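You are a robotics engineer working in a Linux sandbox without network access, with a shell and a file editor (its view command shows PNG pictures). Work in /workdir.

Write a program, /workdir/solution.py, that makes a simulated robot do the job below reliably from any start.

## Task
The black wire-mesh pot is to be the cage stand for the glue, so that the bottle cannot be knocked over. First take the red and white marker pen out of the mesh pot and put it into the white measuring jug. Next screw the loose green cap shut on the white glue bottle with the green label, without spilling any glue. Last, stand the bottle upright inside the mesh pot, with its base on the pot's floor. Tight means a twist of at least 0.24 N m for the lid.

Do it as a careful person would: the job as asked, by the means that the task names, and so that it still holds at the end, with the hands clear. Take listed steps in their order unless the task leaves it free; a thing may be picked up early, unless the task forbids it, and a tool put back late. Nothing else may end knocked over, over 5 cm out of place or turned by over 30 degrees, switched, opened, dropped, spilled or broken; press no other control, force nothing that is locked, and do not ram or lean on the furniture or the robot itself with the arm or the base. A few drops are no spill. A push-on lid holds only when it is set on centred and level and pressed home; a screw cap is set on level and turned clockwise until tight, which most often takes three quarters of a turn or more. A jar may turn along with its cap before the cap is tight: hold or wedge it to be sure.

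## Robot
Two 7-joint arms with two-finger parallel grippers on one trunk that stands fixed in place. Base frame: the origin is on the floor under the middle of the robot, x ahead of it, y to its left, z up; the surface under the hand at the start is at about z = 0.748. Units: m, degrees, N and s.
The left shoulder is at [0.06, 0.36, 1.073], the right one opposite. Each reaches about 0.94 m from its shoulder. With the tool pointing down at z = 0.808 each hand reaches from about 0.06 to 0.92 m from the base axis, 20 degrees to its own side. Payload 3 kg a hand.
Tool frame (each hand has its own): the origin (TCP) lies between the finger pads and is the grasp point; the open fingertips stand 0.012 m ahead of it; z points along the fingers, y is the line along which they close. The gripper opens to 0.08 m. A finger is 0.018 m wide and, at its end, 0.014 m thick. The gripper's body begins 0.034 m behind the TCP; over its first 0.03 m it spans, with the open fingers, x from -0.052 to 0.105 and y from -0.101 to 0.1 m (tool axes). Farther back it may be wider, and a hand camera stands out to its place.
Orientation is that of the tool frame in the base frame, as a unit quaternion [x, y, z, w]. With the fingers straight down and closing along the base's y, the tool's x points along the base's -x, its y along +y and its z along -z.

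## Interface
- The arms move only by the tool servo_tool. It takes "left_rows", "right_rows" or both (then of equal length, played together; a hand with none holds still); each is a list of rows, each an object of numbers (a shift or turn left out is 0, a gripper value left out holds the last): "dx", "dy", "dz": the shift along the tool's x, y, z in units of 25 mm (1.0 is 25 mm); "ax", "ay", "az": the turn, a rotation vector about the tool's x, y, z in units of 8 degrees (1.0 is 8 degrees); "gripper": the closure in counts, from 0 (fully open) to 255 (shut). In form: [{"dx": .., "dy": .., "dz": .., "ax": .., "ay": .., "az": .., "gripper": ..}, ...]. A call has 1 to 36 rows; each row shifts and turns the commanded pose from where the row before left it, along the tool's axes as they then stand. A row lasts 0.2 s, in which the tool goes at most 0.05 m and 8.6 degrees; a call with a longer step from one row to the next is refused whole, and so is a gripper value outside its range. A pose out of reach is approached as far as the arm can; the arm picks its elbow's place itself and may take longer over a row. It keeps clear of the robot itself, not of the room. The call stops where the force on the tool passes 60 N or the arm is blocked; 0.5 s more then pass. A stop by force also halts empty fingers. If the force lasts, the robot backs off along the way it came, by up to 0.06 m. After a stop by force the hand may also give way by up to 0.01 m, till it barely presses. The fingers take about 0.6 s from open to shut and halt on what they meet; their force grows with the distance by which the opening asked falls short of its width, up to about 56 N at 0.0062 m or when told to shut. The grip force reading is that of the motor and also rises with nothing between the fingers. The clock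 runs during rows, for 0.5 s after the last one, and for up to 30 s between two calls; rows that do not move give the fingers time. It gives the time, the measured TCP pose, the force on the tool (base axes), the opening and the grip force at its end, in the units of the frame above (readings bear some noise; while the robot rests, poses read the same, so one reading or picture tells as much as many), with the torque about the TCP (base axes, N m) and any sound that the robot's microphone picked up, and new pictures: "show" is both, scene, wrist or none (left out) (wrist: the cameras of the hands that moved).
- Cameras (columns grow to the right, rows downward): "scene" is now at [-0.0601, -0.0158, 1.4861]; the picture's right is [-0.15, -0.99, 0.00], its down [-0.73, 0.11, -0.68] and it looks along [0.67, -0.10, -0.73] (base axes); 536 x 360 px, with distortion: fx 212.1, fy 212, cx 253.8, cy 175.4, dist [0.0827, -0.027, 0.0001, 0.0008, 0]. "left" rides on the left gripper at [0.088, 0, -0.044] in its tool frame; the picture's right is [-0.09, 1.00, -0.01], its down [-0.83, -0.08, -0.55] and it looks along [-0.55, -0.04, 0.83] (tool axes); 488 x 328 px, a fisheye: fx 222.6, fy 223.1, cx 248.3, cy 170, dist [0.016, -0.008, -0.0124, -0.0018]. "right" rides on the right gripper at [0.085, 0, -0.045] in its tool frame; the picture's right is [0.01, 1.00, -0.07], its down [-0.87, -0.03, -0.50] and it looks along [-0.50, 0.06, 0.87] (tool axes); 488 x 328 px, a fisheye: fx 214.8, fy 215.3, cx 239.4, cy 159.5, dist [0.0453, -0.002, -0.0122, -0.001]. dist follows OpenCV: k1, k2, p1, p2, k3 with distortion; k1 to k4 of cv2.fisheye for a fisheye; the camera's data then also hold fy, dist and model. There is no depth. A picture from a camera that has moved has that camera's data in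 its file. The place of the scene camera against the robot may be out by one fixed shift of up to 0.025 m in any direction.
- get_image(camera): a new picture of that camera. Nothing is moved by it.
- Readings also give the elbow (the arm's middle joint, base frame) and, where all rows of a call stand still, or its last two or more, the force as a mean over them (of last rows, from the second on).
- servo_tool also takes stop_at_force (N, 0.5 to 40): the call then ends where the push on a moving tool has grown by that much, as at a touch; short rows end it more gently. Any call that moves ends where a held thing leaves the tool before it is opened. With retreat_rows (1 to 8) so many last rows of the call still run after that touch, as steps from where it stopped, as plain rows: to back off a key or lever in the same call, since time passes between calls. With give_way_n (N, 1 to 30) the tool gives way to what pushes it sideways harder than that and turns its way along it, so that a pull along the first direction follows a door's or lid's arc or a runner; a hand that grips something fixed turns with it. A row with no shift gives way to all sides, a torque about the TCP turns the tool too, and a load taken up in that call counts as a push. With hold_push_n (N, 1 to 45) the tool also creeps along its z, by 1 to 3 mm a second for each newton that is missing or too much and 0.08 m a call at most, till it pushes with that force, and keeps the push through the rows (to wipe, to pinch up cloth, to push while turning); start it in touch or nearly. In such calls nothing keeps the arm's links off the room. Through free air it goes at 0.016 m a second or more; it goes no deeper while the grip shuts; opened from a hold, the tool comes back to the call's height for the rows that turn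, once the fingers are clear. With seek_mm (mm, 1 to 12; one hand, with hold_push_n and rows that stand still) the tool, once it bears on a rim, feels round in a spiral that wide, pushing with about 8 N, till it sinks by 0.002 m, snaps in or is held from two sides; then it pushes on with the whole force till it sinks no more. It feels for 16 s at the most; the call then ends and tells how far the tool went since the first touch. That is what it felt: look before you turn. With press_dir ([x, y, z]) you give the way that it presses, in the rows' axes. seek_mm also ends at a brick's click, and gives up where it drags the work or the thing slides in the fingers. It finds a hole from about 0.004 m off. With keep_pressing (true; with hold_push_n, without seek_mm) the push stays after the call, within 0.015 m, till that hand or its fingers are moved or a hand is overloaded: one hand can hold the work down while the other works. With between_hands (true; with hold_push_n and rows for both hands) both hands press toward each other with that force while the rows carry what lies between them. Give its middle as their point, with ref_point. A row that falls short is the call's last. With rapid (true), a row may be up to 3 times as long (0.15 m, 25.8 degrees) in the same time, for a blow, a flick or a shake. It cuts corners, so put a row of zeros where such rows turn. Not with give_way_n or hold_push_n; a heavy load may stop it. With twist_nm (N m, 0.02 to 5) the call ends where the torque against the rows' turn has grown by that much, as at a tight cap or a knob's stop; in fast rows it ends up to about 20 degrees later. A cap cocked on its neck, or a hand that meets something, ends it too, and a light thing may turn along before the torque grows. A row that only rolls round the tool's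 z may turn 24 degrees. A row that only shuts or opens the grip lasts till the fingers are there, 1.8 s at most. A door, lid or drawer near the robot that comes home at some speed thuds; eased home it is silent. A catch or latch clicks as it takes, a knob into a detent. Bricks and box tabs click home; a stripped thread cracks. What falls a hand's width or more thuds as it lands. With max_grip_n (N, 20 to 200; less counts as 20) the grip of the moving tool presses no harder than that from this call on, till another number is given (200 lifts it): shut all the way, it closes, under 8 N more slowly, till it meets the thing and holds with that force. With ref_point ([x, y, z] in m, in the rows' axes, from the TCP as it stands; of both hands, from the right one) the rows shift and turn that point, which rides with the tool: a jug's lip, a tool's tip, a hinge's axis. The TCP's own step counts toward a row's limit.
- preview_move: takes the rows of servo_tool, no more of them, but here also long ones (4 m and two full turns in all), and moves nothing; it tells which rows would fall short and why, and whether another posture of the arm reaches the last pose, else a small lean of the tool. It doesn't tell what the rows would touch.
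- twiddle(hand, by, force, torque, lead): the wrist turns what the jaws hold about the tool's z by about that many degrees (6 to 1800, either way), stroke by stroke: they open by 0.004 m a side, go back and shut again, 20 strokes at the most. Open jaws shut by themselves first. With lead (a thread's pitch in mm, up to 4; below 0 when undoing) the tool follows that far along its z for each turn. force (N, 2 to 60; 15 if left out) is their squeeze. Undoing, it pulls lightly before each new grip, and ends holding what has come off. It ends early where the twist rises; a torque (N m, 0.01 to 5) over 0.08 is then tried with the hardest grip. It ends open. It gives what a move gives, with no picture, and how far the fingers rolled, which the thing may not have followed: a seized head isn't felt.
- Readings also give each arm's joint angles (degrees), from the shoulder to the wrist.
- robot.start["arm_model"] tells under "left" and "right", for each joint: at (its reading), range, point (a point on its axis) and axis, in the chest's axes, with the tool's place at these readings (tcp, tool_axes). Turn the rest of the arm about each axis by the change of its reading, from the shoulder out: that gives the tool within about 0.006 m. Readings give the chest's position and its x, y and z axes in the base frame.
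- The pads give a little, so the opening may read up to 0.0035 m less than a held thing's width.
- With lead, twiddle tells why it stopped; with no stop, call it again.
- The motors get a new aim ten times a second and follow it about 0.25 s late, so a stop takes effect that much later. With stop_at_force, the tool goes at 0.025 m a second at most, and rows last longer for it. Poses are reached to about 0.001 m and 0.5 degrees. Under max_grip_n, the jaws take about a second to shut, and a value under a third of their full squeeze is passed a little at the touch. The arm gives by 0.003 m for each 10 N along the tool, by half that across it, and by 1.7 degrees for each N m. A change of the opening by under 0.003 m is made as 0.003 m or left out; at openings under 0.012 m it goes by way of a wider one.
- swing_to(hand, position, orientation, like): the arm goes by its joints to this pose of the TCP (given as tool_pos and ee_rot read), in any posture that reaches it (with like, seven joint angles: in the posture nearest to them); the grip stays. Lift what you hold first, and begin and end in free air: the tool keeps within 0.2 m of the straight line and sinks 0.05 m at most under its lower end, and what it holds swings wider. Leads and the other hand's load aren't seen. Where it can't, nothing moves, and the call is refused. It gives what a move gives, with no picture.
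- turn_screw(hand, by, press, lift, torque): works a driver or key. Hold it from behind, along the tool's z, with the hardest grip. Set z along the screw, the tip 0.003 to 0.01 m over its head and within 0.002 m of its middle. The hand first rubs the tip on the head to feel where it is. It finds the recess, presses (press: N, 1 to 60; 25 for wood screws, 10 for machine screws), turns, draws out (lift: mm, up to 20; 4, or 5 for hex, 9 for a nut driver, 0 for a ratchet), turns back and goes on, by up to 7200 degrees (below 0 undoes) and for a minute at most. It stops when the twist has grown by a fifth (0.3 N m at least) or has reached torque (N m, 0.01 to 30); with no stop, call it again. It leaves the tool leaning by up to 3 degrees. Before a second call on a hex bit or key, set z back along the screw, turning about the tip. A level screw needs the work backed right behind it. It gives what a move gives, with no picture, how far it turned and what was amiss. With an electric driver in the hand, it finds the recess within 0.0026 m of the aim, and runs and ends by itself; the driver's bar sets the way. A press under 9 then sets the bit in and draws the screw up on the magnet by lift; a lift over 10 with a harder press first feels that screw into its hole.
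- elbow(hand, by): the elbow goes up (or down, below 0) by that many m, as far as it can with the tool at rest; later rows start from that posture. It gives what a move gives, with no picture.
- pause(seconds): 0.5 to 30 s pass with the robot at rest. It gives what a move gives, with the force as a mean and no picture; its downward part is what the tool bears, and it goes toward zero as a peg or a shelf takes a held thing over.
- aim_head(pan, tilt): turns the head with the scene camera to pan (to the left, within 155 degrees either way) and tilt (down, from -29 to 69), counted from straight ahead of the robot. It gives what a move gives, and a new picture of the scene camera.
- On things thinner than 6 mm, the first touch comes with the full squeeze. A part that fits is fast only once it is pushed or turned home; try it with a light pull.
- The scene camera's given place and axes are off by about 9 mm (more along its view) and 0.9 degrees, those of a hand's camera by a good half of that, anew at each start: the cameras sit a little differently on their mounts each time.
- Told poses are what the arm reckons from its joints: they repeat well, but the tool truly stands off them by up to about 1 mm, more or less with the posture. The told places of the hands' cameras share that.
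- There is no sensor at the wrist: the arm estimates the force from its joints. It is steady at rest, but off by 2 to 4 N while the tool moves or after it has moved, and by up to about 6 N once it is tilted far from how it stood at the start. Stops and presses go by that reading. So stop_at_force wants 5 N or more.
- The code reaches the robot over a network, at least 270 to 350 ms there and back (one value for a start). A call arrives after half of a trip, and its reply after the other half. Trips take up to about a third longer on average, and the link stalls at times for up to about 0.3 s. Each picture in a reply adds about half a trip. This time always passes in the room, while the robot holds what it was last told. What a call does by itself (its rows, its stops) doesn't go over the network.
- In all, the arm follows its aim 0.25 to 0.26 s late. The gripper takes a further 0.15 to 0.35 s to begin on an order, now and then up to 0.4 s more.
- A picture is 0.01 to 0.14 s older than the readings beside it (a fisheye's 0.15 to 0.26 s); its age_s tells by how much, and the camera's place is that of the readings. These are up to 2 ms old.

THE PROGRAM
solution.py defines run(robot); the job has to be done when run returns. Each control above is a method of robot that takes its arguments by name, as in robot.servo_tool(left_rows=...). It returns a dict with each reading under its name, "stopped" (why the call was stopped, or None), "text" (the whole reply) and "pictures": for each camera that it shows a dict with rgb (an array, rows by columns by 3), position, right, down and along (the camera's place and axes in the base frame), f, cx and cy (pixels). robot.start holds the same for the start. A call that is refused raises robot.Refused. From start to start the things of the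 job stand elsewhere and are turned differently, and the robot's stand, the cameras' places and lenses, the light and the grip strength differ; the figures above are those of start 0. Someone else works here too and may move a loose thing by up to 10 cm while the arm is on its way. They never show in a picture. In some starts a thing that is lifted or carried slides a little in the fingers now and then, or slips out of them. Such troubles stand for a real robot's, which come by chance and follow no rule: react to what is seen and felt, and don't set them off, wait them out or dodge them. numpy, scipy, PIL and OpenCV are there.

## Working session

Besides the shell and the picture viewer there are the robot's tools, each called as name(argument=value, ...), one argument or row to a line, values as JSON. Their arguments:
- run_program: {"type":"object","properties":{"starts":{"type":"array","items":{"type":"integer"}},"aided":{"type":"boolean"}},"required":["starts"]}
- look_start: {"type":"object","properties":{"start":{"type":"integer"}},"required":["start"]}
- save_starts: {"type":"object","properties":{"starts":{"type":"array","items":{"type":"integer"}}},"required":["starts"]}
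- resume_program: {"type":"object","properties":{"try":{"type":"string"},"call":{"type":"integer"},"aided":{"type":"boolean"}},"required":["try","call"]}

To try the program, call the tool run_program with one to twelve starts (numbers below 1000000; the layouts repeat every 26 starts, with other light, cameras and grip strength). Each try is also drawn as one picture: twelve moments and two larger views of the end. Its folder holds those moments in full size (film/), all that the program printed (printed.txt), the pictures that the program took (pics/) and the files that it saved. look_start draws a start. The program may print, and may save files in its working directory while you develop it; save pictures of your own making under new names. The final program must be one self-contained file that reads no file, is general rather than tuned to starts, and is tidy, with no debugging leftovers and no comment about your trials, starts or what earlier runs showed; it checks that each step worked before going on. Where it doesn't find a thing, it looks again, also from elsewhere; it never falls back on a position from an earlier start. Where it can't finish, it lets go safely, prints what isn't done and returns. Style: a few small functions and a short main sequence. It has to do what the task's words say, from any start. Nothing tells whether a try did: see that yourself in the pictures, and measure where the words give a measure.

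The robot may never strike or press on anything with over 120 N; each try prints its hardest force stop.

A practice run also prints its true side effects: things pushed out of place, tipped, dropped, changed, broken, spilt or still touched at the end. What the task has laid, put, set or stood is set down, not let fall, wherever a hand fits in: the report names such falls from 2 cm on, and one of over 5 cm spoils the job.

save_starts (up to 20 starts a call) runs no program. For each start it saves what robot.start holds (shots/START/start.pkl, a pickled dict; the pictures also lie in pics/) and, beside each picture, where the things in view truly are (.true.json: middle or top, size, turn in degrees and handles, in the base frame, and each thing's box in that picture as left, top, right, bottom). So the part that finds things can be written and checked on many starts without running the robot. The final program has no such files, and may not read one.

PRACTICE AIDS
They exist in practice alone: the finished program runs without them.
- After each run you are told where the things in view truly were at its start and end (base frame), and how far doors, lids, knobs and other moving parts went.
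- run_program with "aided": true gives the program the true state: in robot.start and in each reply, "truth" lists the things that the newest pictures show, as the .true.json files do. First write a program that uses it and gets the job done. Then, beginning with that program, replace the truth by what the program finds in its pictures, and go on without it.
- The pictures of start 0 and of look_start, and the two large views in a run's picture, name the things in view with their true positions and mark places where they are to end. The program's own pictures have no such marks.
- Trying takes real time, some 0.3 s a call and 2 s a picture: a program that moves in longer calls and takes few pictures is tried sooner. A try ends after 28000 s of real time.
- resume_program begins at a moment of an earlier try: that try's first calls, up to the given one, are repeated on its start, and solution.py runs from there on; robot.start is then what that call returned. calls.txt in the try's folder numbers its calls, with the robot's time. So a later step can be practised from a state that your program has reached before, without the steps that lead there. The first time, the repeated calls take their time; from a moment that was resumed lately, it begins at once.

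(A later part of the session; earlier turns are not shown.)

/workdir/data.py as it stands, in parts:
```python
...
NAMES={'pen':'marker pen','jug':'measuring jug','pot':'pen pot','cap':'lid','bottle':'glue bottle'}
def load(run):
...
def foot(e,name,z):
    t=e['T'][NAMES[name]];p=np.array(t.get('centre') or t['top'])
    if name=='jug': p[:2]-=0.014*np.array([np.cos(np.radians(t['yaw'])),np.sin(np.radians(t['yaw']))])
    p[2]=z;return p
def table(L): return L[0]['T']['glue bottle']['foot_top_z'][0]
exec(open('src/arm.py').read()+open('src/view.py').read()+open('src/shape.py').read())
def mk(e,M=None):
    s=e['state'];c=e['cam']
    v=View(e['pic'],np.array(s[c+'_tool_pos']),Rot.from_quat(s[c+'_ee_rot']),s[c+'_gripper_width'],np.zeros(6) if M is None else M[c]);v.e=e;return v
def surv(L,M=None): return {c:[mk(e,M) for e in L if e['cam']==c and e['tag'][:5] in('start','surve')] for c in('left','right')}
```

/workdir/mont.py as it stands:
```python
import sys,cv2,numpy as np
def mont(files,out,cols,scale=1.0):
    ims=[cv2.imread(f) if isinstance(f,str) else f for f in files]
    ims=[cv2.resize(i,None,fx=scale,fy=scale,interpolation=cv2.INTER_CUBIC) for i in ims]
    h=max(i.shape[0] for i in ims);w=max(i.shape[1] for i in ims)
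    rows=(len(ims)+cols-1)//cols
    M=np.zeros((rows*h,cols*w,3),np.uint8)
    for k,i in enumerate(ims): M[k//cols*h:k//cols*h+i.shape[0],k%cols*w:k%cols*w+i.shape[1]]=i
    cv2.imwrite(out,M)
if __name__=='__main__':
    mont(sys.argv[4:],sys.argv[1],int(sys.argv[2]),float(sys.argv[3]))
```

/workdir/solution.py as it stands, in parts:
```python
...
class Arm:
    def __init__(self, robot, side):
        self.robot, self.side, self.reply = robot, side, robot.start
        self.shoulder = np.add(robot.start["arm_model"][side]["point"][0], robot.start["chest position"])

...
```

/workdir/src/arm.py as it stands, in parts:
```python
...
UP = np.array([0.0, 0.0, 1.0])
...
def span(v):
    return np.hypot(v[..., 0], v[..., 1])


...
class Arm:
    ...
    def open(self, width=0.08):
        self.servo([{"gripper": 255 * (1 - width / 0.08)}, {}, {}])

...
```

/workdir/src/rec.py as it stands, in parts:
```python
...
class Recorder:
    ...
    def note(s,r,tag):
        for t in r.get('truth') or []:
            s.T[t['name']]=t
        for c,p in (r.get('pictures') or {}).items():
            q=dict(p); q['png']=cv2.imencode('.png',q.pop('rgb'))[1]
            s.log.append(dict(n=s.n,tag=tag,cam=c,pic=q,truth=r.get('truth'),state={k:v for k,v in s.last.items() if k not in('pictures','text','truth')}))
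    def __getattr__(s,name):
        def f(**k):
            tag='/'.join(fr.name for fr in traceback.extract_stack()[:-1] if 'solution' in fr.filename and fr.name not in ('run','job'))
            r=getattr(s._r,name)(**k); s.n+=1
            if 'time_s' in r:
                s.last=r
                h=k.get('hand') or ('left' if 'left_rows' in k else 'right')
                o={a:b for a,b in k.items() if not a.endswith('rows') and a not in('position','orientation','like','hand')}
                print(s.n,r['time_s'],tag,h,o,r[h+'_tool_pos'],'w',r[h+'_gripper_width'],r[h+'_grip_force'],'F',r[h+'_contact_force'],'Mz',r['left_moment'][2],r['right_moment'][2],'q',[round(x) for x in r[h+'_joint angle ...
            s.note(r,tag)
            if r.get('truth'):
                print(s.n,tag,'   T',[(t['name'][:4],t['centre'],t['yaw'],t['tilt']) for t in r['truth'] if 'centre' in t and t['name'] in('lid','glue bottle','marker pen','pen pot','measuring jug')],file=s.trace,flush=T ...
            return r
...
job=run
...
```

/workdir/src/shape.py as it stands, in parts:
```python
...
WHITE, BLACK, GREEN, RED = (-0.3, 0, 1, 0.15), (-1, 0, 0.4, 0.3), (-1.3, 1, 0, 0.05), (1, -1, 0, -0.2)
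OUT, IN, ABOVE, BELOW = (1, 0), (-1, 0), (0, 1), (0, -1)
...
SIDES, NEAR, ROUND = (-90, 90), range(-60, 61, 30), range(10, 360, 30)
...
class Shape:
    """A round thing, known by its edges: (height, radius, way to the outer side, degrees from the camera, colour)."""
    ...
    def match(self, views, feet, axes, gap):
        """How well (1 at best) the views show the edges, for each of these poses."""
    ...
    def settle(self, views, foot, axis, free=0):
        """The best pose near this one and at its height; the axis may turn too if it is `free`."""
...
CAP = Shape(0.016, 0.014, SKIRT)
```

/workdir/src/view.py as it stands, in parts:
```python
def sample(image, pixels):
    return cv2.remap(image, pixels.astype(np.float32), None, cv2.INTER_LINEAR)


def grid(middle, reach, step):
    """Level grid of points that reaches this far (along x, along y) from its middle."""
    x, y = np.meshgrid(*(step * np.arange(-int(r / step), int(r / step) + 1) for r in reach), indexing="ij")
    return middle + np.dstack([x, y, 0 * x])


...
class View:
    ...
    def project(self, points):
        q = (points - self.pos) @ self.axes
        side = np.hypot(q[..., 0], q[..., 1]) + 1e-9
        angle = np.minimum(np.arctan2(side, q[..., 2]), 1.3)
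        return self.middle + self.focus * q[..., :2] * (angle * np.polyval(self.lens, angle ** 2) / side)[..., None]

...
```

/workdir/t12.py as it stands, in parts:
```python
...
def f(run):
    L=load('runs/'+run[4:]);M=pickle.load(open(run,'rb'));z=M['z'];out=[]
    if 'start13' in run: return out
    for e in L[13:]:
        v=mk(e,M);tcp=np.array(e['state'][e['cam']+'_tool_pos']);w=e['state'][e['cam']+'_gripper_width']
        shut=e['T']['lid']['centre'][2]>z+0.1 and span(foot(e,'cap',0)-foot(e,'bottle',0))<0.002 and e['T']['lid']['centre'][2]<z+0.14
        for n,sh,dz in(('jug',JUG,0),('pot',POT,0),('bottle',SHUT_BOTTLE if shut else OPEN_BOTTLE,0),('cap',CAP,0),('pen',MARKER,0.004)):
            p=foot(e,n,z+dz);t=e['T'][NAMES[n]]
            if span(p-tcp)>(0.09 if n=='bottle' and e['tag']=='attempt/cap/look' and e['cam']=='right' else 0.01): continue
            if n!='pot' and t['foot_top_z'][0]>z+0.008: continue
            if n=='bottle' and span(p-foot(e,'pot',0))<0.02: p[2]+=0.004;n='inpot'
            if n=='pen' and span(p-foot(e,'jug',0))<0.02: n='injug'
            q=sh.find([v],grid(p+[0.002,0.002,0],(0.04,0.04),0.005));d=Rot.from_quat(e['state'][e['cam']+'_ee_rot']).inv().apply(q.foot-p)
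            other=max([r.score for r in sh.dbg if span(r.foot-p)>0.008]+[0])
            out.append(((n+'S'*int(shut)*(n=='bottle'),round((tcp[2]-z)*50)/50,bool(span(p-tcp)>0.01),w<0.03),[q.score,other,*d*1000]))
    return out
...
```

```bash
cd /workdir; sed -i "s/    for e in L\[13:\]:/    for e in [e for e in L[13:] if e['cam']!='scene']:/" t12.py; export OMP_NUM_THREADS=1; python t12.py 2>&1 | tail -40
```

```text
bottle 0.2 False False 6 score min/med 0.73 0.81 other max 0.26 err mean [-0.3  0.9 -0. ] sd [0.9 0.4 0. ] max 1.9
bottle 0.22 False True 18 score min/med 0.73 0.78 other max 0.21 err mean [-0.5  0.5  0. ] sd [0.5 0.5 0. ] max 1.6
bottle 0.24 False False 19 score min/med 0.72 0.80 other max 0.25 err mean [0.2 0.5 0. ] sd [0.4 0.6 0. ] max 1.6
bottle 0.26 False False 7 score min/med 0.70 0.82 other max 0.15 err mean [-0.1  0.5 -0. ] sd [0.7 0.6 0. ] max 1.9
bottle 0.3 True False 17 score min/med 0.52 0.65 other max 0.32 err mean [-0.   0.9 -0.2] sd [0.1 0.9 1.2] max 4.1
bottleS 0.06 True False 17 score min/med 0.40 0.77 other max 0.43 err mean [-0.1  0.7 -1.3] sd [0.1 0.7 1.4] max 5.1
bottleS 0.14 False False 36 score min/med 0.50 0.81 other max 0.42 err mean [-0.1  0.8 -0. ] sd [0.8 0.7 0.1] max 3.7
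bottleS 0.14 False True 18 score min/med 0.59 0.74 other max 0.39 err mean [-1.5  0.4  0. ] sd [0.8 0.8 0. ] max 3.3
bottleS 0.18 False False 18 score min/med 0.65 0.83 other max 0.44 err mean [ 0.   0.6 -0. ] sd [0.7 0.8 0.1] max 2.7
bottleS 0.2 False False 18 score min/med 0.73 0.83 other max 0.29 err mean [-0.1  0.6  0. ] sd [0.4 0.6 0. ] max 1.9
bottleS 0.24 False False 18 score min/med 0.64 0.79 other max 0.24 err mean [0.2 0.5 0. ] sd [0.5 0.8 0.1] max 2.2
cap 0.02 False False 21 score min/med 0.64 0.96 other max 0.45 err mean [-0.6  0.6  0. ] sd [1.  0.4 0. ] max 2.6
cap 0.02 False True 21 score min/med 0.63 0.89 other max 0.50 err mean [-0.6  1.2  0. ] sd [1.1 2.2 0. ] max 5.3
cap 0.06 False False 15 score min/med 0.92 0.94 other max 0.23 err mean [-0.6  0.5 -0. ] sd [0.8 0.5 0. ] max 2.4
cap 0.08 False False 6 score min/med 0.93 0.94 other max 0.00 err mean [-0.8  0.8  0. ] sd [0.7 0.3 0. ] max 1.7
cap 0.2 False False 21 score min/med 0.80 0.83 other max 0.00 err mean [-0.8  0.3  0. ] sd [0.7 0.6 0. ] max 2.0
injug 0.18 False False 14 score min/med 0.27 0.41 other max 0.00 err mean [-0.4  0.7 -0. ] sd [1.3 1.  0.1] max 4.1
injug 0.2 False False 5 score min/med 0.35 0.40 other max 0.00 err mean [-0.6  1.6 -0. ] sd [0.8 1.4 0. ] max 3.4
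injug 0.24 False False 11 score min/med 0.13 0.27 other max 0.06 err mean [-0.3  1.  -0. ] sd [1.2 1.  0. ] max 3.4
injug 0.26 False False 8 score min/med 0.14 0.25 other max 0.00 err mean [-0.5  0.9 -0.1] sd [0.8 1.2 0.2] max 2.5
inpot 0.18 False False 9 score min/med 0.66 0.76 other max 0.22 err mean [0.1 0.7 0. ] sd [0.7 0.8 0.1] max 2.5
inpot 0.2 False False 9 score min/med 0.66 0.77 other max 0.27 err mean [-0.5  0.6 -0.1] sd [0.6 0.7 0.1] max 1.8
inpot 0.24 False False 8 score min/med 0.64 0.74 other max 0.19 err mean [-0.1  0.4 -0. ] sd [0.6 0.7 0.1] max 1.5
inpot 0.26 False False 10 score min/med 0.64 0.74 other max 0.16 err mean [-0.1  0.5 -0. ] sd [0.5 0.5 0.1] max 1.2
jug 0.16 False True 20 score min/med 0.17 0.52 other max 0.26 err mean [-1.5  0.9 -0.1] sd [1.1 1.1 0.2] max 3.6
jug 0.18 False False 14 score min/med 0.43 0.66 other max 0.23 err mean [-0.9  1.  -0. ] sd [1.7 1.2 0.1] max 4.0
jug 0.2 False False 5 score min/med 0.46 0.68 other max 0.22 err mean [-1.6  0.8 -0. ] sd [1.  0.6 0.1] max 3.1
jug 0.24 False False 11 score min/med 0.57 0.70 other max 0.29 err mean [-0.3  1.  -0. ] sd [1.3 1.3 0. ] max 4.2
jug 0.26 False False 8 score min/med 0.71 0.73 other max 0.24 err mean [-0.9  0.7 -0. ] sd [0.9 0.9 0.1] max 3.0
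jug 0.3 False True 20 score min/med 0.51 0.66 other max 0.32 err mean [-0.4  0.9  0. ] sd [1.1 1.3 0.1] max 4.2
pen 0.12 False False 15 score min/med 0.63 0.88 other max 0.42 err mean [-1.1  0.9 -0.1] sd [1.4 0.9 0.2] max 5.0
pen 0.14 False False 8 score min/med 0.06 0.82 other max 0.16 err mean [-3.   6.3 -0.6] sd [ 7.  12.3  1.5] max 44.4
pen 0.18 False False 23 score min/med 0.06 0.85 other max 0.25 err mean [-1.5  2.8 -0.2] sd [4.4 8.6 0.9] max 47.9
pen 0.24 False False 23 score min/med -0.15 0.67 other max 0.21 err mean [-0.6  2.  -0.1] sd [5.1 6.1 1.1] max 38.7
pot 0.16 False True 18 score min/med 0.35 0.52 other max 0.29 err mean [ 0.4  0.3 -0. ] sd [1.  0.7 0.1] max 3.1
pot 0.18 False False 9 score min/med 0.38 0.52 other max 0.26 err mean [ 0.8  1.  -0. ] sd [1.4 0.9 0.1] max 3.8
pot 0.2 False False 9 score min/med 0.41 0.50 other max 0.35 err mean [-0.1  0.6 -0. ] sd [0.8 0.8 0.2] max 2.1
pot 0.24 False False 8 score min/med 0.44 0.49 other max 0.28 err mean [-0.8  0.7 -0.1] sd [1.1 1.  0.2] max 3.0
pot 0.26 False False 10 score min/med 0.40 0.46 other max 0.23 err mean [-1.1  0.7 -0. ] sd [1.  0.5 0.1] max 2.7
pot 0.26 False True 18 score min/med 0.33 0.42 other max 0.30 err mean [-1.5  0.2 -0.1] sd [0.8 1.  0.2] max 3.1
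```

```bash
cd /workdir; cat > t13.py <<'E'
from data import *
SHADE=(0,-1,0,2)
H={r:Shape(0.016,0.014,[(0.016,r,OUT,a,SHADE)]) for r,a in((0.011,ROUND),(0.0118,ROUND),(0.0111,NEAR))}
R={};red=[]
def disc(r): g=grid(np.zeros(3),(r,r),0.002);return g[span(g)<r][None]
for run in sorted(glob.glob('cal/*')):
    L=load('runs/'+run[4:]);M=pickle.load(open(run,'rb'));z=M['z']
    for e in L:
        if e['cam']=='scene':continue
        t=e['T']['lid'];v=mk(e,M);p=foot(e,'cap',z)
        j=foot(e,'jug',z)
        if span(v.pos-j)<0.42 and e['state'][e['cam']+'_gripper_width']>0.03:
            c=sample(v.colour,v.project(j+0.145*UP+disc(0.052)))[0]
            if c[:,3].mean()>0.9: red.append((span(foot(e,'pen',0)-j)<0.05,((c@RED>0.2)&(c[:,3]>0.99)).mean(),(c@RED).max()))
        if t['foot_top_z'][0]>z+0.005 or span(v.pos-p)>0.2 or e['state'][e['cam']+'_tool_pos'][2]<z+0.05: continue
        q=CAP.settle([v],p,UP)
        if q.score<0.3: continue
        R.setdefault((t['tilt']>90,v.pos[2]-z<0.15),[]).append([q.score]+[h.match([v],q.foot[None],UP,0.0015)[0] for h in H.values()])
for k,a in R.items(): print(k,len(a),np.percentile(a,[0,50,100],axis=0).round(2).tolist())
red=np.array(red)
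for k in(0,1): print(k,np.percentile(red[red[:,0]==k,1:],[0,10,50,100],axis=0).T)
E
python t13.py
```

```text
(False, np.False_) 141 [[0.57, -0.55, -0.68, -0.76], [0.72, -0.17, -0.24, -0.29], [0.91, 0.14, 0.17, 0.26]]
(False, np.True_) 22 [[0.92, -0.37, -0.77, -0.82], [0.94, -0.06, 0.01, -0.09], [0.95, 0.28, 0.28, 0.07]]
(True, np.False_) 4 [[0.66, 0.8, 0.73, 0.8], [0.73, 0.85, 0.81, 0.83], [0.83, 0.9, 0.9, 0.9]]
0 [[ 0.      0.      0.      0.    ]
 [-0.2728 -0.2047 -0.1095  0.1094]]
1 [[0.     0.0068 0.0294 0.0389]
 [0.1086 0.3395 0.5543 0.8182]]
```

```bash
cd /workdir; cp -r src src_old; cat > src/head.py <<'E'
"""Puts the marker into the jug, screws the cap onto the glue bottle and stands the bottle in the mesh pot.

The hand cameras survey the table before every action, and the next action follows from what they show. So each step
is checked, and a thing that was moved or has slipped is taken up again from wherever it now is.
"""
from collections import namedtuple
from itertools import combinations, product

import cv2
import numpy as np
from scipy.optimize import least_squares
from scipy.spatial.transform import Rotation as Rot

AHEAD, LEFT, UP = np.eye(3)


class Trouble(Exception):
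    """An action did not work out."""


# ---------------------------------------------------------------- geometry

def flat(degrees):
    return np.array([np.cos(np.radians(degrees)), np.sin(np.radians(degrees)), 0.0])


def bearing(v):
    return np.degrees(np.arctan2(v[1], v[0]))


def span(v):
    return np.hypot(v[..., 0], v[..., 1])


def unit(v):
    return v / (np.linalg.norm(v, axis=-1, keepdims=True) + 1e-12)


def grid(middle, reach, step):
    """A level grid of points that reaches this far (along x, along y) from its middle."""
    x, y = np.meshgrid(*(step * np.arange(-int(r / step), int(r / step) + 1) for r in reach), indexing="ij")
    return middle + np.dstack([x, y, 0 * x])


def attitude(heading, lean=0, roll=0):
    """The tool pointing down with its camera toward `heading`, then leant that way, then rolled."""
    return Rot.from_euler("ZYZ", [heading, 180 - lean, 180 + roll], degrees=True)


def level(axis):
    return abs(axis[2]) < 0.4
E
cat > src/view.py <<'E'


# ---------------------------------------------------------------- pictures

def sample(image, pixels):
    return cv2.remap(image, np.float32(pixels), None, cv2.INTER_LINEAR)


class View:
    """A hand camera's picture, as log colours and a fourth channel that is zero where the hand is in the way."""

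    def __init__(self, picture, arm):
        self.picture, self.arm = picture, arm
        self.focus = np.array([picture["f"], picture["fy"]])
        self.middle = np.array([picture["cx"], picture["cy"]])
        self.lens = np.array([*picture["dist"][::-1], 1])
        self.place()
        rgb = np.float32(picture["rgb"]) + 12
        rays = self.rays(np.indices(rgb.shape[1::-1]).T)
        eye, way = arm.rot.inv().apply(self.pos - arm.pos), rays @ arm.rot.as_matrix()
        hit = eye + way * (eye[0] / np.maximum(-way[..., :1], 1e-3))
        finger = (hit[..., 2] < 0.024) & (abs(abs(hit[..., 1]) - arm.width / 2 - 0.012) < 0.016 + arm.width / 10)
        clear = ~finger & (hit[..., 2] > -0.024) & (rays @ self.axes[:, 2] > np.cos(1.02))
        self.image = np.float32(np.dstack([np.log(rgb / np.median(rgb[clear])), clear]))

    def place(self):
        """Corrects the camera's told place by the arm's `mount`: a shift and a turn in the camera's own axes."""
        axes = np.column_stack([self.picture[key] for key in ("right", "down", "along")])
        self.pos = self.picture["position"] + axes @ self.arm.mount[:3]
        self.axes = axes @ Rot.from_rotvec(self.arm.mount[3:]).as_matrix()

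    def project(self, points):
        q = (points - self.pos) @ self.axes
        side = span(q) + 1e-9
        angle = np.minimum(np.arctan2(side, q[..., 2]), 1.3)
        return self.middle + self.focus * q[..., :2] * (angle * np.polyval(self.lens, angle ** 2) / side)[..., None]

    def rays(self, pixels):
        q = (pixels - self.middle) / self.focus
        angles = np.linspace(0, 1.3, 200)
        angle = np.interp(span(q), angles * np.polyval(self.lens, angles ** 2), angles)[..., None]
        return np.concatenate([unit(q) * np.sin(angle), np.cos(angle)], -1) @ self.axes.T

    def colours(self, points):
        return sample(self.image, self.project(points))


def texture(view, plane):
    """The picture laid on the table's plane with its contrast evened out, and the part of it that is of use."""
    laid = view.colours(plane)
    grey = cv2.GaussianBlur(laid[..., :3].mean(2), (0, 0), 0.9)
    grey -= cv2.GaussianBlur(grey, (0, 0), 6)
    grey /= np.sqrt(cv2.GaussianBlur(grey ** 2, (0, 0), 8)) + 0.02
    usable = (laid[..., 3] > 0.99) & (unit(view.pos - plane)[..., 2] > 0.6)
    return np.uint8(np.clip(128 + 50 * grey, 0, 255)), cv2.erode(np.uint8(usable), np.ones((21, 21)))


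def tie_points(views, height):
    """(view, view, pixels, pixels) for the spots on the table that two of the views share."""
    plane = np.float32(grid([0.85, -0.05, height], (0.36, 0.7), 0.0015))
    laid = [(view, *texture(view, plane)) for view in views]
    for (one, a, usable_a), (other, b, usable_b) in combinations(laid, 2):
        here = cv2.goodFeaturesToTrack(a, 150, 0.05, 10, mask=usable_a & usable_b, blockSize=9)
        if here is None:
            continue
        there, _, misfit = cv2.calcOpticalFlowPyrLK(a, b, here, None, winSize=(19, 19), maxLevel=2)
        back = cv2.calcOpticalFlowPyrLK(b, a, there, None, winSize=(19, 19), maxLevel=2)[0]
        good = (span(back - here) < 0.4) & (misfit < 16)
        if good.any():
            yield one, other, one.project(sample(plane, here)[good]), other.project(sample(plane, there)[good])


def calibrate(left, right, views, height):
    """Sets the cameras' mounts so that the views agree on the table, and returns the table's height."""
    ties = list(tie_points(views, height))
    if sum(len(pixels) for *_, pixels in ties) < 100:
        raise Trouble("too little of the table is to be seen")

    def misfit(x):
        left.mount, right.mount = x[:6], x[6:12]
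        for view in views:
            view.place()
        gaps = []
        for one, other, here, there in ties:
            a, b = (rays / rays[:, 2:] for rays in (one.rays(here), other.rays(there)))
            gap = one.pos + a * (x[12] - one.pos[2]) - other.pos - b * (x[12] - other.pos[2])
            gaps += [np.cross(gap, unit(a - b))[:, 2], (gap * unit(a - b)).sum(1)]
        return np.r_[np.concatenate(gaps) / 0.0006, x[:12] / np.tile(np.repeat([0.004, 0.006], 3), 2)]

    x = np.r_[left.mount, right.mount, height]
    for scale in (5, 1):
        x = least_squares(misfit, x, loss="cauchy", f_scale=scale, x_scale=0.003, max_nfev=30).x
    misfit(x)
    return x[12]


def bare_strip(views, height):
    """The bare wood between the table's front edge and the mat: the way across it, and where it begins and ends."""
    strips = []
    for turn in range(-20, 21):
        plane = grid([0.72, 0, height], (0.3, 0.35), 0.005) @ np.array([flat(turn), flat(turn + 90), UP])
        rise = np.gradient(np.median([view.colours(plane)[..., 1] for view in views], axis=(0, 2)))
        across = plane[:, 0] @ flat(turn)
        front = np.argmax(rise[:len(rise) // 2])
        back = front + np.argmin(rise[front:])
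        strips.append((rise[front] - rise[back], flat(turn), across[front], across[back]))
    return max(strips, key=lambda strip: strip[0])[1:]
E
cat > src/shape.py <<'E'


# ---------------------------------------------------------------- the things

# A colour weighs log red, green and blue and adds an offset; the sum is positive on that colour.
WHITE, BLACK, SHADE = (-0.3, 0, 1, 0.15), (-1, 0, 0.4, 0.3), (0, -1, 0, 2)
GREEN, RED = (-1.3, 1, 0, 0.05), (1, -1, 0, -0.2)
OUT, IN, ABOVE, BELOW, TOP_OUTLINE, FOOT_OUTLINE = (1, 0), (-1, 0), (0, 1), (0, -1), (0.7, 0.7), (0.7, -0.7)
SIDES, NEAR, ROUND = (-90, 90), range(-60, 61, 30), range(10, 360, 30)


class Thing(namedtuple("Thing", "score foot axis shape")):
    """A shape where it was seen."""

    def at(self, height):
        return self.foot + height * self.axis

    def from_other_end(self):
        return self._replace(foot=self.at(self.shape.length), axis=-self.axis)


def likeliest(*things):
    return max(things, key=lambda thing: thing.score)


class Shape:
    """A round body, known by its edges: (height, radius, way to the outer side, degrees from the camera, colour)."""

    def __init__(self, name, length, radius, edges):
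        self.name, self.length, self.radius = name, length, radius
        table = [[h, r, *way, *flat(a)[:2], *colour] for h, r, way, angles, colour in edges for a in angles]
        h, r, dr, dh, cos, sin, *colour = np.float32(table).T
        self.edge, self.outward = np.c_[r * cos, r * sin, h], np.c_[dr * cos, dr * sin, dh]
        self.colour, self.no_outline_from = np.transpose(colour), dr * dh * cos

    def match(self, views, feet, axes, gap=0.0015):
        """How well (1 at best) the views show the edges, for each of these poses."""
        total, seen = np.zeros(len(feet)), np.full(len(feet), 0.2)
        feet, axes = np.float32(np.broadcast_arrays(feet, axes))
        for view in views:
            sight = view.pos - feet - axes * self.length / 2
            distance = np.linalg.norm(sight, axis=1)
            near = np.flatnonzero((span(sight) < 0.42) & (sight @ view.axes[:, 2] < -0.5 * distance))
            for k in (near[i:i + 2000] for i in range(0, len(near), 2000)):
                across = unit(np.cross(axes[k], sight[k]))
                frame = np.stack([np.cross(across, axes[k]), across, axes[k]], 1)
                edge = feet[k, None] + self.edge @ frame
                step = self.outward @ frame * np.maximum(gap, 0.005 * distance[k])[:, None, None]
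                inner, outer = view.colours(edge - step), view.colours(edge + step)
                weight = inner[..., 3] * outer[..., 3] * (0.35 / distance[k, None]) ** 2
                weight *= np.outer((sight[k] * axes[k]).sum(1), self.no_outline_from) <= 0
                inner, outer = (np.einsum("ijk,jk->ij", side, self.colour) / 0.15 for side in (inner, outer))
                total[k] += (weight * (np.tanh(inner - outer) + np.clip(inner, -1, 0))).mean(1)
                seen[k] += weight.mean(1)
        return total / seen

    def settle(self, views, foot, axis):
        """The best pose near this one. The middle keeps its height, and what is upright stays so."""
        random, half = np.random.default_rng(0), self.length / 2
        middle, tilted = foot + axis * half, span(axis) > 0
        for spread in (0.003, 0.002, 0.0013, 0.0008, 0.0005, 0.0003):
            shifts, turns = random.normal(0, spread, (2, 150, 3)) * [1, 1, 0]
            middles, axes = middle + shifts, unit(axis + tilted * turns / half)
            best = np.argsort(-self.match(views, middles - axes * half, axes, spread))[:8]
            middle, axis = middles[best].mean(0), unit(axes[best].mean(0))
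        foot = middle - axis * half
        return Thing(self.match(views, foot[None], axis)[0], foot, axis, self)

    def find(self, views, feet, axes=UP):
        """The best pose, from searches that begin at the most promising of these."""
        feet, axes = (a.reshape(-1, 3) for a in np.broadcast_arrays(feet, axes))
        scores, found = self.match(views, feet, axes, 0.003), []
        for _ in range(5):
            k = np.argmax(scores)
            found.append(self.settle(views, feet[k], axes[k]))
            scores[span(feet - feet[k]) < 0.01] = -2
        return likeliest(*found)

    def find_lying(self, views, table):
        axes = np.array([flat(a) for a in range(0, 360, 12 if self.length > 0.1 else 40)])
        return self.find(views, table[..., None, :] + self.radius * UP - axes * self.length / 2, axes)


MARKER = Shape("marker", 0.135, 0.009, [
    *[(h, 0.009, OUT, SIDES, RED) for h in (0.01, 0.022, 0.035)],
    *[(h, 0.0087, OUT, SIDES, WHITE) for h in (0.055, 0.07, 0.085, 0.1, 0.11, 0.12)],
    (0, 0.008, FOOT_OUTLINE, ROUND, RED), (0.044, 0.009, ABOVE, (-40, 0, 40), RED),
    (0.127, 0.0085, BELOW, NEAR, RED), (0.135, 0.0083, TOP_OUTLINE, ROUND, RED)])
POT = Shape("pot", 0.098, 0.04, [
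    (0.096, 0.0402, OUT, ROUND, BLACK), (0.096, 0.0362, IN, ROUND, BLACK), (0.003, 0.04, OUT, ROUND, BLACK),
    *[(h, 0.039, OUT, SIDES, BLACK) for h in (0.015, 0.03, 0.045)]])
JUG = Shape("jug", 0.145, 0.07, [(0.145, 0.0613, OUT, range(0, 360, 12), WHITE)])
HANDLE = Shape("handle", 0.145, 0.025, [(h, 0.008, OUT, ROUND, WHITE) for h in (0.07, 0.1, 0.13)])
BODY = [*[(h, 0.024, OUT, SIDES, WHITE) for h in (0.008, 0.078, 0.086, 0.094)],
        (0.002, 0.023, FOOT_OUTLINE, ROUND, WHITE), (0.1205, 0.014, FOOT_OUTLINE, range(-90, 91, 30), GREEN)]
OPEN_BOTTLE = Shape("bottle", 0.138, 0.024, BODY + [
    (0.122, 0.0112, IN, NEAR, GREEN), (0.133, 0.0112, OUT, SIDES, WHITE), (0.138, 0.0096, OUT, ROUND, BLACK)])
SHUT_BOTTLE = Shape("bottle", 0.142, 0.024, BODY + [
    (0.133, 0.014, OUT, SIDES, GREEN), (0.142, 0.0137, TOP_OUTLINE, range(5, 360, 15), GREEN)])
CAP = Shape("cap", 0.016, 0.014, [
    (0, 0.0137, FOOT_OUTLINE, ROUND, GREEN), (0.008, 0.014, OUT, SIDES, GREEN),
    (0.016, 0.0137, TOP_OUTLINE, ROUND, GREEN)])
CAP_HOLLOW = Shape("hollow", 0.016, 0.014, [(0.016, 0.011, OUT, ROUND, SHADE)])
FLOOR = 0.004 * UP  # of the pot and of the jug, over the table


def find_things(views, table):
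    """The things of the job by their names, as far as the views show them."""
    jug, pot = JUG.find(views, table), POT.find(views, table)
    ways = np.array([flat(a) for a in range(0, 360, 6)])
    marker = likeliest(MARKER.find(views, table + FLOOR / 2), MARKER.find(views, table + MARKER.length * UP, -UP),
                       MARKER.find(views, pot.foot + 2 * FLOOR - 0.028 * ways, unit(UP + 0.55 * ways)))
    bottle = likeliest(OPEN_BOTTLE.find(views, table), SHUT_BOTTLE.find(views, table),
                       SHUT_BOTTLE.find(views, grid(pot.foot + FLOOR, (0.012, 0.012), 0.004)))
    cap = CAP.find(views, table)
    wanted = [(jug, 0.45), (pot, 0.33), (bottle, 0.4)]
    if not red_inside(views, jug):
        wanted.append((marker, 0.4))
    if bottle.shape is OPEN_BOTTLE:
        wanted.append((cap, 0.65))
    things = {"handle": HANDLE.find(views, jug.foot + 0.088 * ways)}
    for thing, least in wanted:
        if thing.score < least + 0.1 and thing.shape not in (JUG, POT):
            fallen = SHUT_BOTTLE if thing.shape is OPEN_BOTTLE else thing.shape
            thing = likeliest(thing, fallen.find_lying(views, table))
        if thing.score > least:
            things[thing.shape.name] = thing
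    return things


def red_inside(views, jug):
    """Whether the marker's red shows in the jug's mouth."""
    mouth = grid(jug.at(JUG.length), (0.052, 0.052), 0.002)
    seen = [view.colours(mouth)[span(mouth - jug.foot) < 0.052] for view in views if span(view.pos - jug.foot) < 0.42]
    return any(np.mean((colours @ RED > 0.2) * colours[:, 3]) > 0.004 for colours in seen)
E
cat > src/arm.py <<'E'


# ---------------------------------------------------------------- the robot

class Arm:
    """One arm, with its hand and its camera."""

    def __init__(self, robot, side):
        self.robot, self.side, self.reply = robot, side, robot.start
        self.sign = 1 if side == "left" else -1
        self.shoulder = np.add(robot.start["arm_model"][side]["point"][0], robot.start["chest position"])
        self.mount = np.zeros(6)
        self.taken_from = None

    pos = property(lambda self: np.array(self.reply[self.side + "_tool_pos"]))
    rot = property(lambda self: Rot.from_quat(self.reply[self.side + "_ee_rot"]))
    width = property(lambda self: self.reply[self.side + "_gripper_width"])

    def heading(self, pos, wrist=15):
        """The heading at this place with the wrist turned so far from straight out."""
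        return bearing(pos - self.shoulder) + self.sign * wrist

    def wrist(self, pos, rot):
        return (self.sign * (bearing(rot.apply(AHEAD)) - self.heading(pos, 0)) + 45) % 360 - 45

    def reaches(self, pos, rot):
        shoulder = rot.inv().apply(self.shoulder - pos)
        stretch = np.hypot(shoulder[2] + 0.207, span(shoulder) - 0.088)
        return stretch < (0.66 if level(rot.apply(UP)) else 0.7) and -20 < self.wrist(pos, rot) < 290

    def look(self):
        return View(self.robot.get_image(camera=self.side)["pictures"][self.side], self)

    def servo(self, rows, **options):
        for i in range(0, len(rows), 36):
            self.reply = self.robot.servo_tool(**{self.side + "_rows": rows[i:i + 36]}, **options)
            if self.reply["stopped"]:
                break
        return self.reply["stopped"]

    def line(self, pos, rot, step, **options):
        """Goes straight toward a pose, and returns why it stopped short, if it did."""
        shift, spin = pos - self.pos, (self.rot.inv() * rot).as_rotvec(degrees=True)
        n = int(max(np.linalg.norm(shift) / step, np.linalg.norm(spin) / 8)) + 1
        turned = self.rot * Rot.from_rotvec(np.outer(range(n), spin / n), degrees=True)
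        rows = [dict(zip(("dx", "dy", "dz", "ax", "ay", "az"), np.r_[local / 0.025, spin / n / 8].tolist()))
                for local in turned.inv().apply(shift / n)]
        return self.servo(rows + [{}, {}], **options)

    def move(self, pos, rot=None, step=0.04, **options):
        rot = self.rot if rot is None else rot
        for slack in (0.0015, 0.005):
            stopped = self.line(pos, rot, step, **options)
            if stopped:
                raise Trouble(stopped)
            if np.linalg.norm(pos - self.pos) < slack:
                return
        raise Trouble(f"the {self.side} hand does not get to {pos.round(3)}")

    def creep(self, pos):
        """A slow move close to things, which gives up if it meets any."""
        self.move(pos, step=0.005, stop_at_force=7)

    def touch(self, pos):
        return self.line(pos, self.rot, 0.003, stop_at_force=5)

    def travel(self, pos, rot, step=0.04):
        """A move through free air that may turn the hand by any amount."""
        if level(rot.apply(UP)) or level(self.rot.apply(UP)):
            posture = [45, 25, 0, 110, -125, 60, -30] if level(rot.apply(UP)) else [5, 0, 0, 120, 0, 60, -170]
            self.reply = self.robot.swing_to(
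                hand=self.side, position=pos.tolist(), orientation=rot.as_quat().tolist(), like=posture)
        else:
            turn = self.sign * (self.wrist(pos, rot) - self.wrist(self.pos, self.rot))
            if abs(turn) > 100:
                self.move((self.pos + pos) / 2, Rot.from_rotvec(turn / 2 * UP, degrees=True) * self.rot, step)
        self.move(pos, rot, step)

    def open(self, width):
        self.servo([{"gripper": max(0, 255 * (1 - width / 0.08))}, {}, {}])
        self.taken_from = None

    def shut(self, width, force):
        """Grips a thing of this width."""
        self.servo([{"gripper": 255}, {}, {}], max_grip_n=force)
        if abs(self.width - width) > 0.004:
            raise Trouble(f"the {self.side} hand shut to {self.width} m, not to {width} m")


def box(x, y, z):
    return np.array(list(product(*(np.linspace(a, b, int((b - a) / 0.015) + 2) for a, b in (x, y, z)))))


HAND = np.vstack([box((-0.03, 0.03), (-0.102, 0.102), (-0.11, -0.034)),
                  box((-0.052, 0.105), (-0.022, 0.022), (-0.09, -0.036)),
                  box((-0.045, 0.045), (-0.045, 0.045), (-0.26, -0.11))])
FINGER = box((-0.009, 0.009), (0, 0.018), (-0.034, 0.012))


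class Bench:
    """The two arms, what they have seen of the table, and how far the job has got."""

    def __init__(self, robot):
        self.arms = self.left, self.right = Arm(robot, "left"), Arm(robot, "right")
        self.first_views = [View(robot.start["pictures"][arm.side], arm) for arm in self.arms]
        self.height, self.strip, self.things = 0.748, None, {}
        self.marker_in_jug = self.cap_tight = self.bottle_in_pot = False

    def over(self, pos, height=0):
        return np.array([pos[0], pos[1], self.height + height])

    def survey(self, count):
        """Looks the table over with both hands, each time from slightly other places."""
        views = []
        self.park(self.left)
        for arm in (self.right, self.left):
            for x, y, z, lean, roll in ((0.72, 0.38, 0.3, 28, 0), (0.74, 0.1, 0.3, 10, 15), (0.68, 0.38, 0.32, 0, 90),
                                        (0.52, 0.1, 0.33, 10, 180), (0.55, 0.38, 0.33, -15, 180)):
                pos = self.over((x, arm.sign * y - 0.04), z) + 0.02 * flat(130 * count + 90)
                arm.travel(pos, attitude(0, lean, -arm.sign * roll))
                views.append(arm.look())
            self.park(arm)
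        if self.strip is None:
            self.height = calibrate(*self.arms, self.first_views + views, self.height)
            self.strip = bare_strip(views, self.height)
        self.things = find_things(views, grid(self.over((self.strip[1] + 0.19, -0.1)), (0.25, 0.7), 0.005))
        self.marker_in_jug = red_inside(views, self.thing("jug"))
        bottle = self.thing("bottle")
        self.cap_tight &= bottle.shape is SHUT_BOTTLE
        self.bottle_in_pot &= not level(bottle.axis) and span(bottle.foot - self.thing("pot").foot) < 0.02

    def thing(self, name):
        if name not in self.things:
            raise Trouble(f"the {name} is not to be seen")
        return self.things[name]

    def others(self, thing):
        return [other for name, other in self.things.items() if name != thing.shape.name]

    def room(self, pos, rot, opening, thing):
        """The gap between a hand at this pose and all things but the one that it handles."""
        finger = FINGER + opening / 2 * LEFT
        points, gaps = pos + rot.apply(np.vstack([HAND, finger, finger * [1, -1, 1]])), []
        for other in self.others(thing):
            offset, half = points - other.at(other.shape.length / 2), other.shape.length / 2
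            beside = np.linalg.norm(np.cross(offset, other.axis), axis=1) - other.shape.radius
            gaps.append(np.maximum(beside, abs(offset @ other.axis) - half).min())
        return min(gaps)

    def lift(self, thing, goal):
        """How high the thing has to be carried to pass over all that stands on its way to the goal."""
        way = np.linspace(thing.foot, goal, 40)
        passed = [(other.shape, span(way - other.foot)) for other in self.others(thing)]
        return max([SKIM] + [shape.length + 0.03 for shape, distances in passed
                             if distances.min() < min(shape.radius + 0.045, distances[0] - 0.001)
                             or distances[0] < shape.radius])

    def free_spot(self, arm, thing, height, lean, suits=lambda spot, heading: True):
        """The nearest bare spot, with a heading, where the arm has reach and room to hold the thing that way."""
        across, front, back = self.strip
        spots = grid(self.over(thing.foot), (0.35, 0.5), 0.01)
        spots = spots[(spots @ across > front + 0.035) & (spots @ across < back - 0.03)]
        for spot, wrist in product(spots[np.argsort(span(spots - thing.foot))], (35, 45, 55, 28)):
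            heading, pos = arm.heading(spot, wrist), spot + height * UP
            rot = attitude(heading, lean)
            if (arm.reaches(pos, rot) and arm.reaches(spot + FREE_AIR * UP, rot) and suits(spot, heading)
                    and all(self.room(pos + rot.apply(UP) * d, rot, 0.08, thing) > 0.025 for d in (0.01, -0.08))):
                return spot, heading
        raise Trouble(f"there is no free spot for the {thing.shape.name}")

    def park(self, arm):
        arm.move(self.over(arm.pos, FREE_AIR))
        arm.travel(self.over((0.5, 0.43 * arm.sign), FREE_AIR), attitude(30 * arm.sign))

    def let_go(self, arm):
        """Opens the hand, draws it back along its fingers and parks it."""
        arm.open(arm.width + 0.025)
        arm.move(arm.pos - 0.07 * arm.rot.apply(UP), step=0.015)
        self.park(arm)
E
cat > src/job.py <<'E'


# ---------------------------------------------------------------- picking and placing

FREE_AIR = 0.32  # over the table, where a hand can swing about
SKIM = 0.01  # the lift of a thing that has nothing to pass over
WAIST = 0.06  # the height at which the bottle is held against the cap's twist
TOP_GRIPS = {MARKER: (0.009, 0.017, 20), OPEN_BOTTLE: (0.004, 0.022, 20), SHUT_BOTTLE: (0.007, 0.0275, 40),
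             CAP: (0, 0.027, 30)}  # depth under the upper end, width, force

Grip = namedtuple("Grip", "cost arm pos rot lean height width force")


def roomiest(bench, thing, grips):
    """The cheapest of these grips, counting a lack of room as a cost; None if the hand fits nowhere."""
    rooms = [(grip, bench.room(grip.pos, grip.rot, grip.width + 0.035, thing)) for grip in grips]
    fitting = [grip._replace(cost=grip.cost + 3000 * max(0, 0.015 - room)) for grip, room in rooms if room > 0.002]
    return min(fitting, key=lambda grip: grip.cost, default=None)


def top_grips(bench, thing, goal, lift):
    """The grips on the thing's upper end with which an arm can stand it upright at the goal."""
    thing = thing if thing.axis[2] > 0 else thing.from_other_end()
    depth, width, force = TOP_GRIPS[thing.shape]
    height = thing.shape.length - depth
    tilt = Rot.from_rotvec(unit(np.cross(UP, thing.axis)) * np.arcsin(span(thing.axis)))
    for arm, lean, wrist in product(bench.arms, range(0, 37, 4), range(-15, 290, 30)):
        pos = thing.at(height)
        rot = tilt * attitude(arm.heading(pos, wrist), lean)
        ends = (pos, rot), (goal + height * UP, attitude(arm.heading(goal), lean))
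        if all(arm.reaches(p + rise * UP, r) for p, r in ends for rise in (0, max(lift, 0.24 - height))):
            cost = lean + abs(wrist - 15) / 10 + span(pos - arm.shoulder) + span(goal - arm.shoulder)
            yield Grip(cost, arm, pos, rot, lean, height, width, force)


def side_grips(bench, thing):
    """The grips across a lying thing, with the camera at the end that is to be its top."""
    shape = thing.shape
    ends = [thing] if shape is SHUT_BOTTLE else [thing, thing.from_other_end()]
    heights = {CAP: [0.008], SHUT_BOTTLE: [0.06, 0.08], MARKER: [0.06, 0.08, 0.1, 0.12]}[shape]
    for arm, end, height, skew in product(bench.arms, ends, heights, range(-30, 31, 10)):
        pos, rot = end.at(height) + 0.006 * UP, attitude(bearing(end.axis) + skew, -10)
        if arm.reaches(pos, rot) and arm.reaches(bench.over(pos, FREE_AIR), rot):
            cost = abs(skew) + 100 * height + 5 * (end is not thing) + 10 * span(pos - arm.shoulder)
            yield Grip(cost, arm, pos, rot, 48 if shape is CAP else 80, height, 2 * shape.radius - 0.002, 40)


def recheck(view, thing):
    """The thing as a close view shows it; it must still be where it was seen."""
    seen = thing.shape.find([view], grid(thing.foot, (0.04, 0.04), 0.005), thing.axis)
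    if seen.score < 0.25 or span(seen.foot - thing.foot) > 0.01:
        raise Trouble(f"the {thing.shape.name} is no longer where it was")
    return seen


def pick(bench, thing, grip, lift):
    """Closes in on the thing under the hand's camera, grips it and lifts it. Returns the last view of it."""
    if grip is None:
        raise Trouble(f"no hand gets at the {thing.shape.name}")
    arm, pos, along = grip.arm, grip.pos, (grip.pos - thing.foot) @ thing.axis
    arm.open(grip.width + 0.035)
    arm.travel(bench.over(pos, 0.24), grip.rot)
    for rise, approach in ((0.05, arm.move), (0, arm.creep)):
        view = arm.look()
        seen = recheck(view, thing)
        pos = grip.pos + seen.at(along) - thing.at(along)
        approach(pos + rise * UP)
    arm.shut(grip.width, grip.force)
    arm.taken_from = pos, grip.rot, lift
    arm.move(pos + lift * UP, step=0.02)
    return view, seen


def set_down(bench, arm, pos):
    """Lowers the held thing till it bears, which is due with the hand at `pos`, and lets go of it."""
    if arm.pos[2] > pos[2] + 0.04:
        arm.creep(pos + 0.03 * UP)
    if not arm.touch(pos - 0.012 * UP):
        raise Trouble("the held thing found nothing to stand on")
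    bench.let_go(arm)


def carry(bench, thing, goal, vessel=None):
    """Takes the thing by its upper end and stands it at the goal, which may be in a vessel."""
    lift = bench.lift(thing, goal)
    grip = roomiest(bench, thing, top_grips(bench, thing, goal, lift))
    pick(bench, thing, grip, lift)
    arm, pos = grip.arm, goal + grip.height * UP
    arm.travel(pos + lift * UP, attitude(arm.heading(goal), grip.lean), 0.015)
    if vessel:
        pos += recheck(arm.look(), vessel).foot - vessel.foot
        arm.move(pos + lift * UP)
        arm.creep(pos + 0.08 * UP)
        recheck(arm.look(), vessel)
    set_down(bench, arm, pos)


def stand_up(bench, thing):
    """Takes a fallen thing across its side and sets it on end at a free spot."""
    grip = roomiest(bench, thing, side_grips(bench, thing))
    pick(bench, thing, grip, FREE_AIR - thing.shape.radius)
    height = max(grip.height, 0.02)
    spot, heading = bench.free_spot(grip.arm, thing, height, grip.lean)
    grip.arm.travel(spot + FREE_AIR * UP, attitude(heading, grip.lean))
    set_down(bench, grip.arm, spot + height * UP)


def make_safe(bench):
    """Puts back what a hand still holds, and takes both hands clear."""
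    for arm in bench.arms:
        arm.servo([{}] * 4)
        if arm.taken_from and arm.width > 0.01:
            pos, rot, lift = arm.taken_from
            arm.move(np.r_[arm.pos[:2], pos[2] + lift], step=0.015)
            arm.travel(pos + lift * UP, rot, 0.015)
            arm.touch(pos - 0.012 * UP)
        bench.let_go(arm)


# ---------------------------------------------------------------- the cap

def turn_over(bench, cap):
    """Passes the upturned cap from the left hand to the right one, which sets it down the right way up."""
    left, right = bench.arms
    spot, heading = bench.free_spot(right, cap, CAP.length, 0)
    meeting = bench.over((bench.strip[1] + 0.08, 0), FREE_AIR)
    left.move(bench.over(left.pos, FREE_AIR), step=0.02)
    left.travel(meeting, attitude(-90, 90))
    right.open(0.06)
    right.travel(meeting - 0.07 * LEFT, attitude(90, 90, 90))
    right.creep(meeting - CAP.length * LEFT)
    right.shut(*TOP_GRIPS[CAP][1:])
    right.taken_from = spot + CAP.length * UP, attitude(heading), FREE_AIR
    make_safe_left = bench.let_go(left)
    right.travel(spot + FREE_AIR * UP, attitude(heading))
    set_down(bench, right, spot + CAP.length * UP)


def hold_bottle(right, bottle, heading):
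    """Grips the standing bottle from the side."""
    rot = attitude(heading, 87)
    back = -0.075 * rot.apply(UP)
    right.open(0.08)
    right.travel(bottle.at(FREE_AIR) + back, rot)
    recheck(right.look(), bottle)
    right.creep(bottle.at(WAIST) + back)
    bottle = recheck(right.look(), bottle)
    right.creep(bottle.at(WAIST) + back / 25)
    right.shut(0.045, 40)


def set_cap_on(left, right, bottle, heading):
    """Lowers the cap onto the neck, and feels round till the holding hand's camera shows the neck covered."""
    for height in (0.22, 0.185):
        left.travel(bottle.at(height), attitude(heading), 0.02)
        bottle = recheck(left.look(), bottle)
    left.creep(bottle.at(0.175))
    left.touch(bottle.at(0.135))
    neck = np.array([[bottle.at(0.1335) - 0.0112 * flat(heading + a) for a in (-25, 0, 25)]])
    for spiral in (4, 7, 10, None):
        if np.all(right.look().colours(neck) @ GREEN > 0.1):
            return
        if spiral:
            left.servo([{}] * 3, hold_push_n=8, seek_mm=spiral)
    raise Trouble("the cap does not go down over the neck")


def run_down(left, heading):
    """Turns the cap clockwise, stroke by stroke, till it resists. Returns where the hand then holds it."""
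    seat, rows = left.pos, 9
    for _ in range(12):
        if left.servo([{"az": 0.5}] * rows, hold_push_n=5, twist_nm=0.35):
            return
        left.open(0.036)
        left.move(seat, attitude(heading + 36))
        left.shut(0.027, 30)
        rows = 18
    raise Trouble("the cap keeps turning")


def tighten(left, seat, heading):
    """Turns the cap on by single degrees with the hardest grip, and checks the twist and the thread."""
    def twist():
        return (left.reply["left_moment"][2] - left.reply["right_moment"][2]) / 2

    left.open(0.036)
    left.move(seat, attitude(heading + 15))
    slack = twist()
    left.shut(0.027, 200)
    for _ in range(25):
        left.servo([{"az": 1 / 8}, {}, {}])
        if twist() - slack > 0.45:
            break
    loaded = twist()
    left.open(0.036)
    if loaded - twist() < 0.3:
        raise Trouble(f"the cap took a twist of only {loaded - twist():.2f} N m")
    print(f"The cap is tightened with {loaded - twist():.2f} N m.")


# ---------------------------------------------------------------- the job

def marker_into_jug(bench):
    marker, jug = bench.thing("marker"), bench.thing("jug")
    if level(marker.axis):
        return stand_up(bench, marker)
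    carry(bench, marker, jug.foot + FLOOR, jug)


def cap_onto_bottle(bench):
    """Does the next thing that capping needs: rights or shifts the bottle or the cap, or else screws the cap on."""
    left, right = bench.arms
    bottle = bench.thing("bottle")
    if level(bottle.axis):
        return stand_up(bench, bottle)
    cap = bench.thing("cap") if bottle.shape is OPEN_BOTTLE else None
    if cap and level(cap.axis):
        return stand_up(bench, cap)

    def suits(spot, heading):
        return left.reaches(spot + 0.22 * UP, attitude(heading - 36)) and not (
            cap and (span(spot - cap.foot) < 0.115 or bench.lift(bottle, spot) > SKIM))

    spot, heading = bench.free_spot(right, bottle, WAIST, 87, suits)
    if span(spot - bottle.foot) > 0.015:
        return carry(bench, bottle, spot)
    if cap:
        grip = roomiest(bench, cap, [g for g in top_grips(bench, cap, cap.foot, 0.2) if g.arm is left and not g.lean])
        if not grip:
            return carry(bench, cap, bench.free_spot(left, cap, CAP.length, 0)[0])
        view, cap = pick(bench, cap, grip, 0.2)
        if CAP_HOLLOW.match([view], cap.foot[None], UP)[0] > 0.5:
            return turn_over(bench, cap)
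        left.travel(bottle.at(0.22) + 0.22 * flat(heading + 90), attitude(heading + 30), 0.02)
    hold_bottle(right, bottle, heading)
    if cap:
        set_cap_on(left, right, bottle, heading)
    else:
        pick(bench, bottle, Grip(0, left, bottle.at(0.142), attitude(heading), 0, 0.142, 0.027, 30), 0)
    seat = bench.over(left.pos, 0.141)
    run_down(left, heading)
    tighten(left, seat, heading)
    bench.cap_tight = True
    bench.let_go(left)
    bench.let_go(right)


def bottle_into_pot(bench):
    bottle, pot = bench.thing("bottle"), bench.thing("pot")
    bench.cap_tight = False  # unless the bottle arrives without a fall
    carry(bench, bottle, pot.foot + FLOOR, pot)
    bench.cap_tight = bench.bottle_in_pot = True


def steps_left(bench):
    steps = ((marker_into_jug, bench.marker_in_jug), (cap_onto_bottle, bench.cap_tight),
             (bottle_into_pot, bench.bottle_in_pot))
    return [step for step, done in steps if not done]


def run(robot):
    bench = Bench(robot)
    for count in range(20):
        try:
            try:
                bench.survey(count)
                if not steps_left(bench):
                    return print("The job is done.")
                steps_left(bench)[0](bench)
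            except (Trouble, robot.Refused) as trouble:
                print("Trouble:", trouble)
                make_safe(bench)
        except (Trouble, robot.Refused) as trouble:
            print("Trouble again:", trouble)
            break
    print("Not done:", ", ".join(step.__name__.replace("_", " ") for step in steps_left(bench)))
E
cat > build.sh <<'E'
#!/bin/bash
cd /workdir; cat src/head.py src/view.py src/shape.py src/arm.py src/job.py "$@" > solution.py; python -c "import ast;ast.parse(open('/workdir/solution.py').read())"; wc -l solution.py
E
chmod +x build.sh
python - <<'E'
s=open('/workdir/data.py').read()
a=s.index("exec(open")
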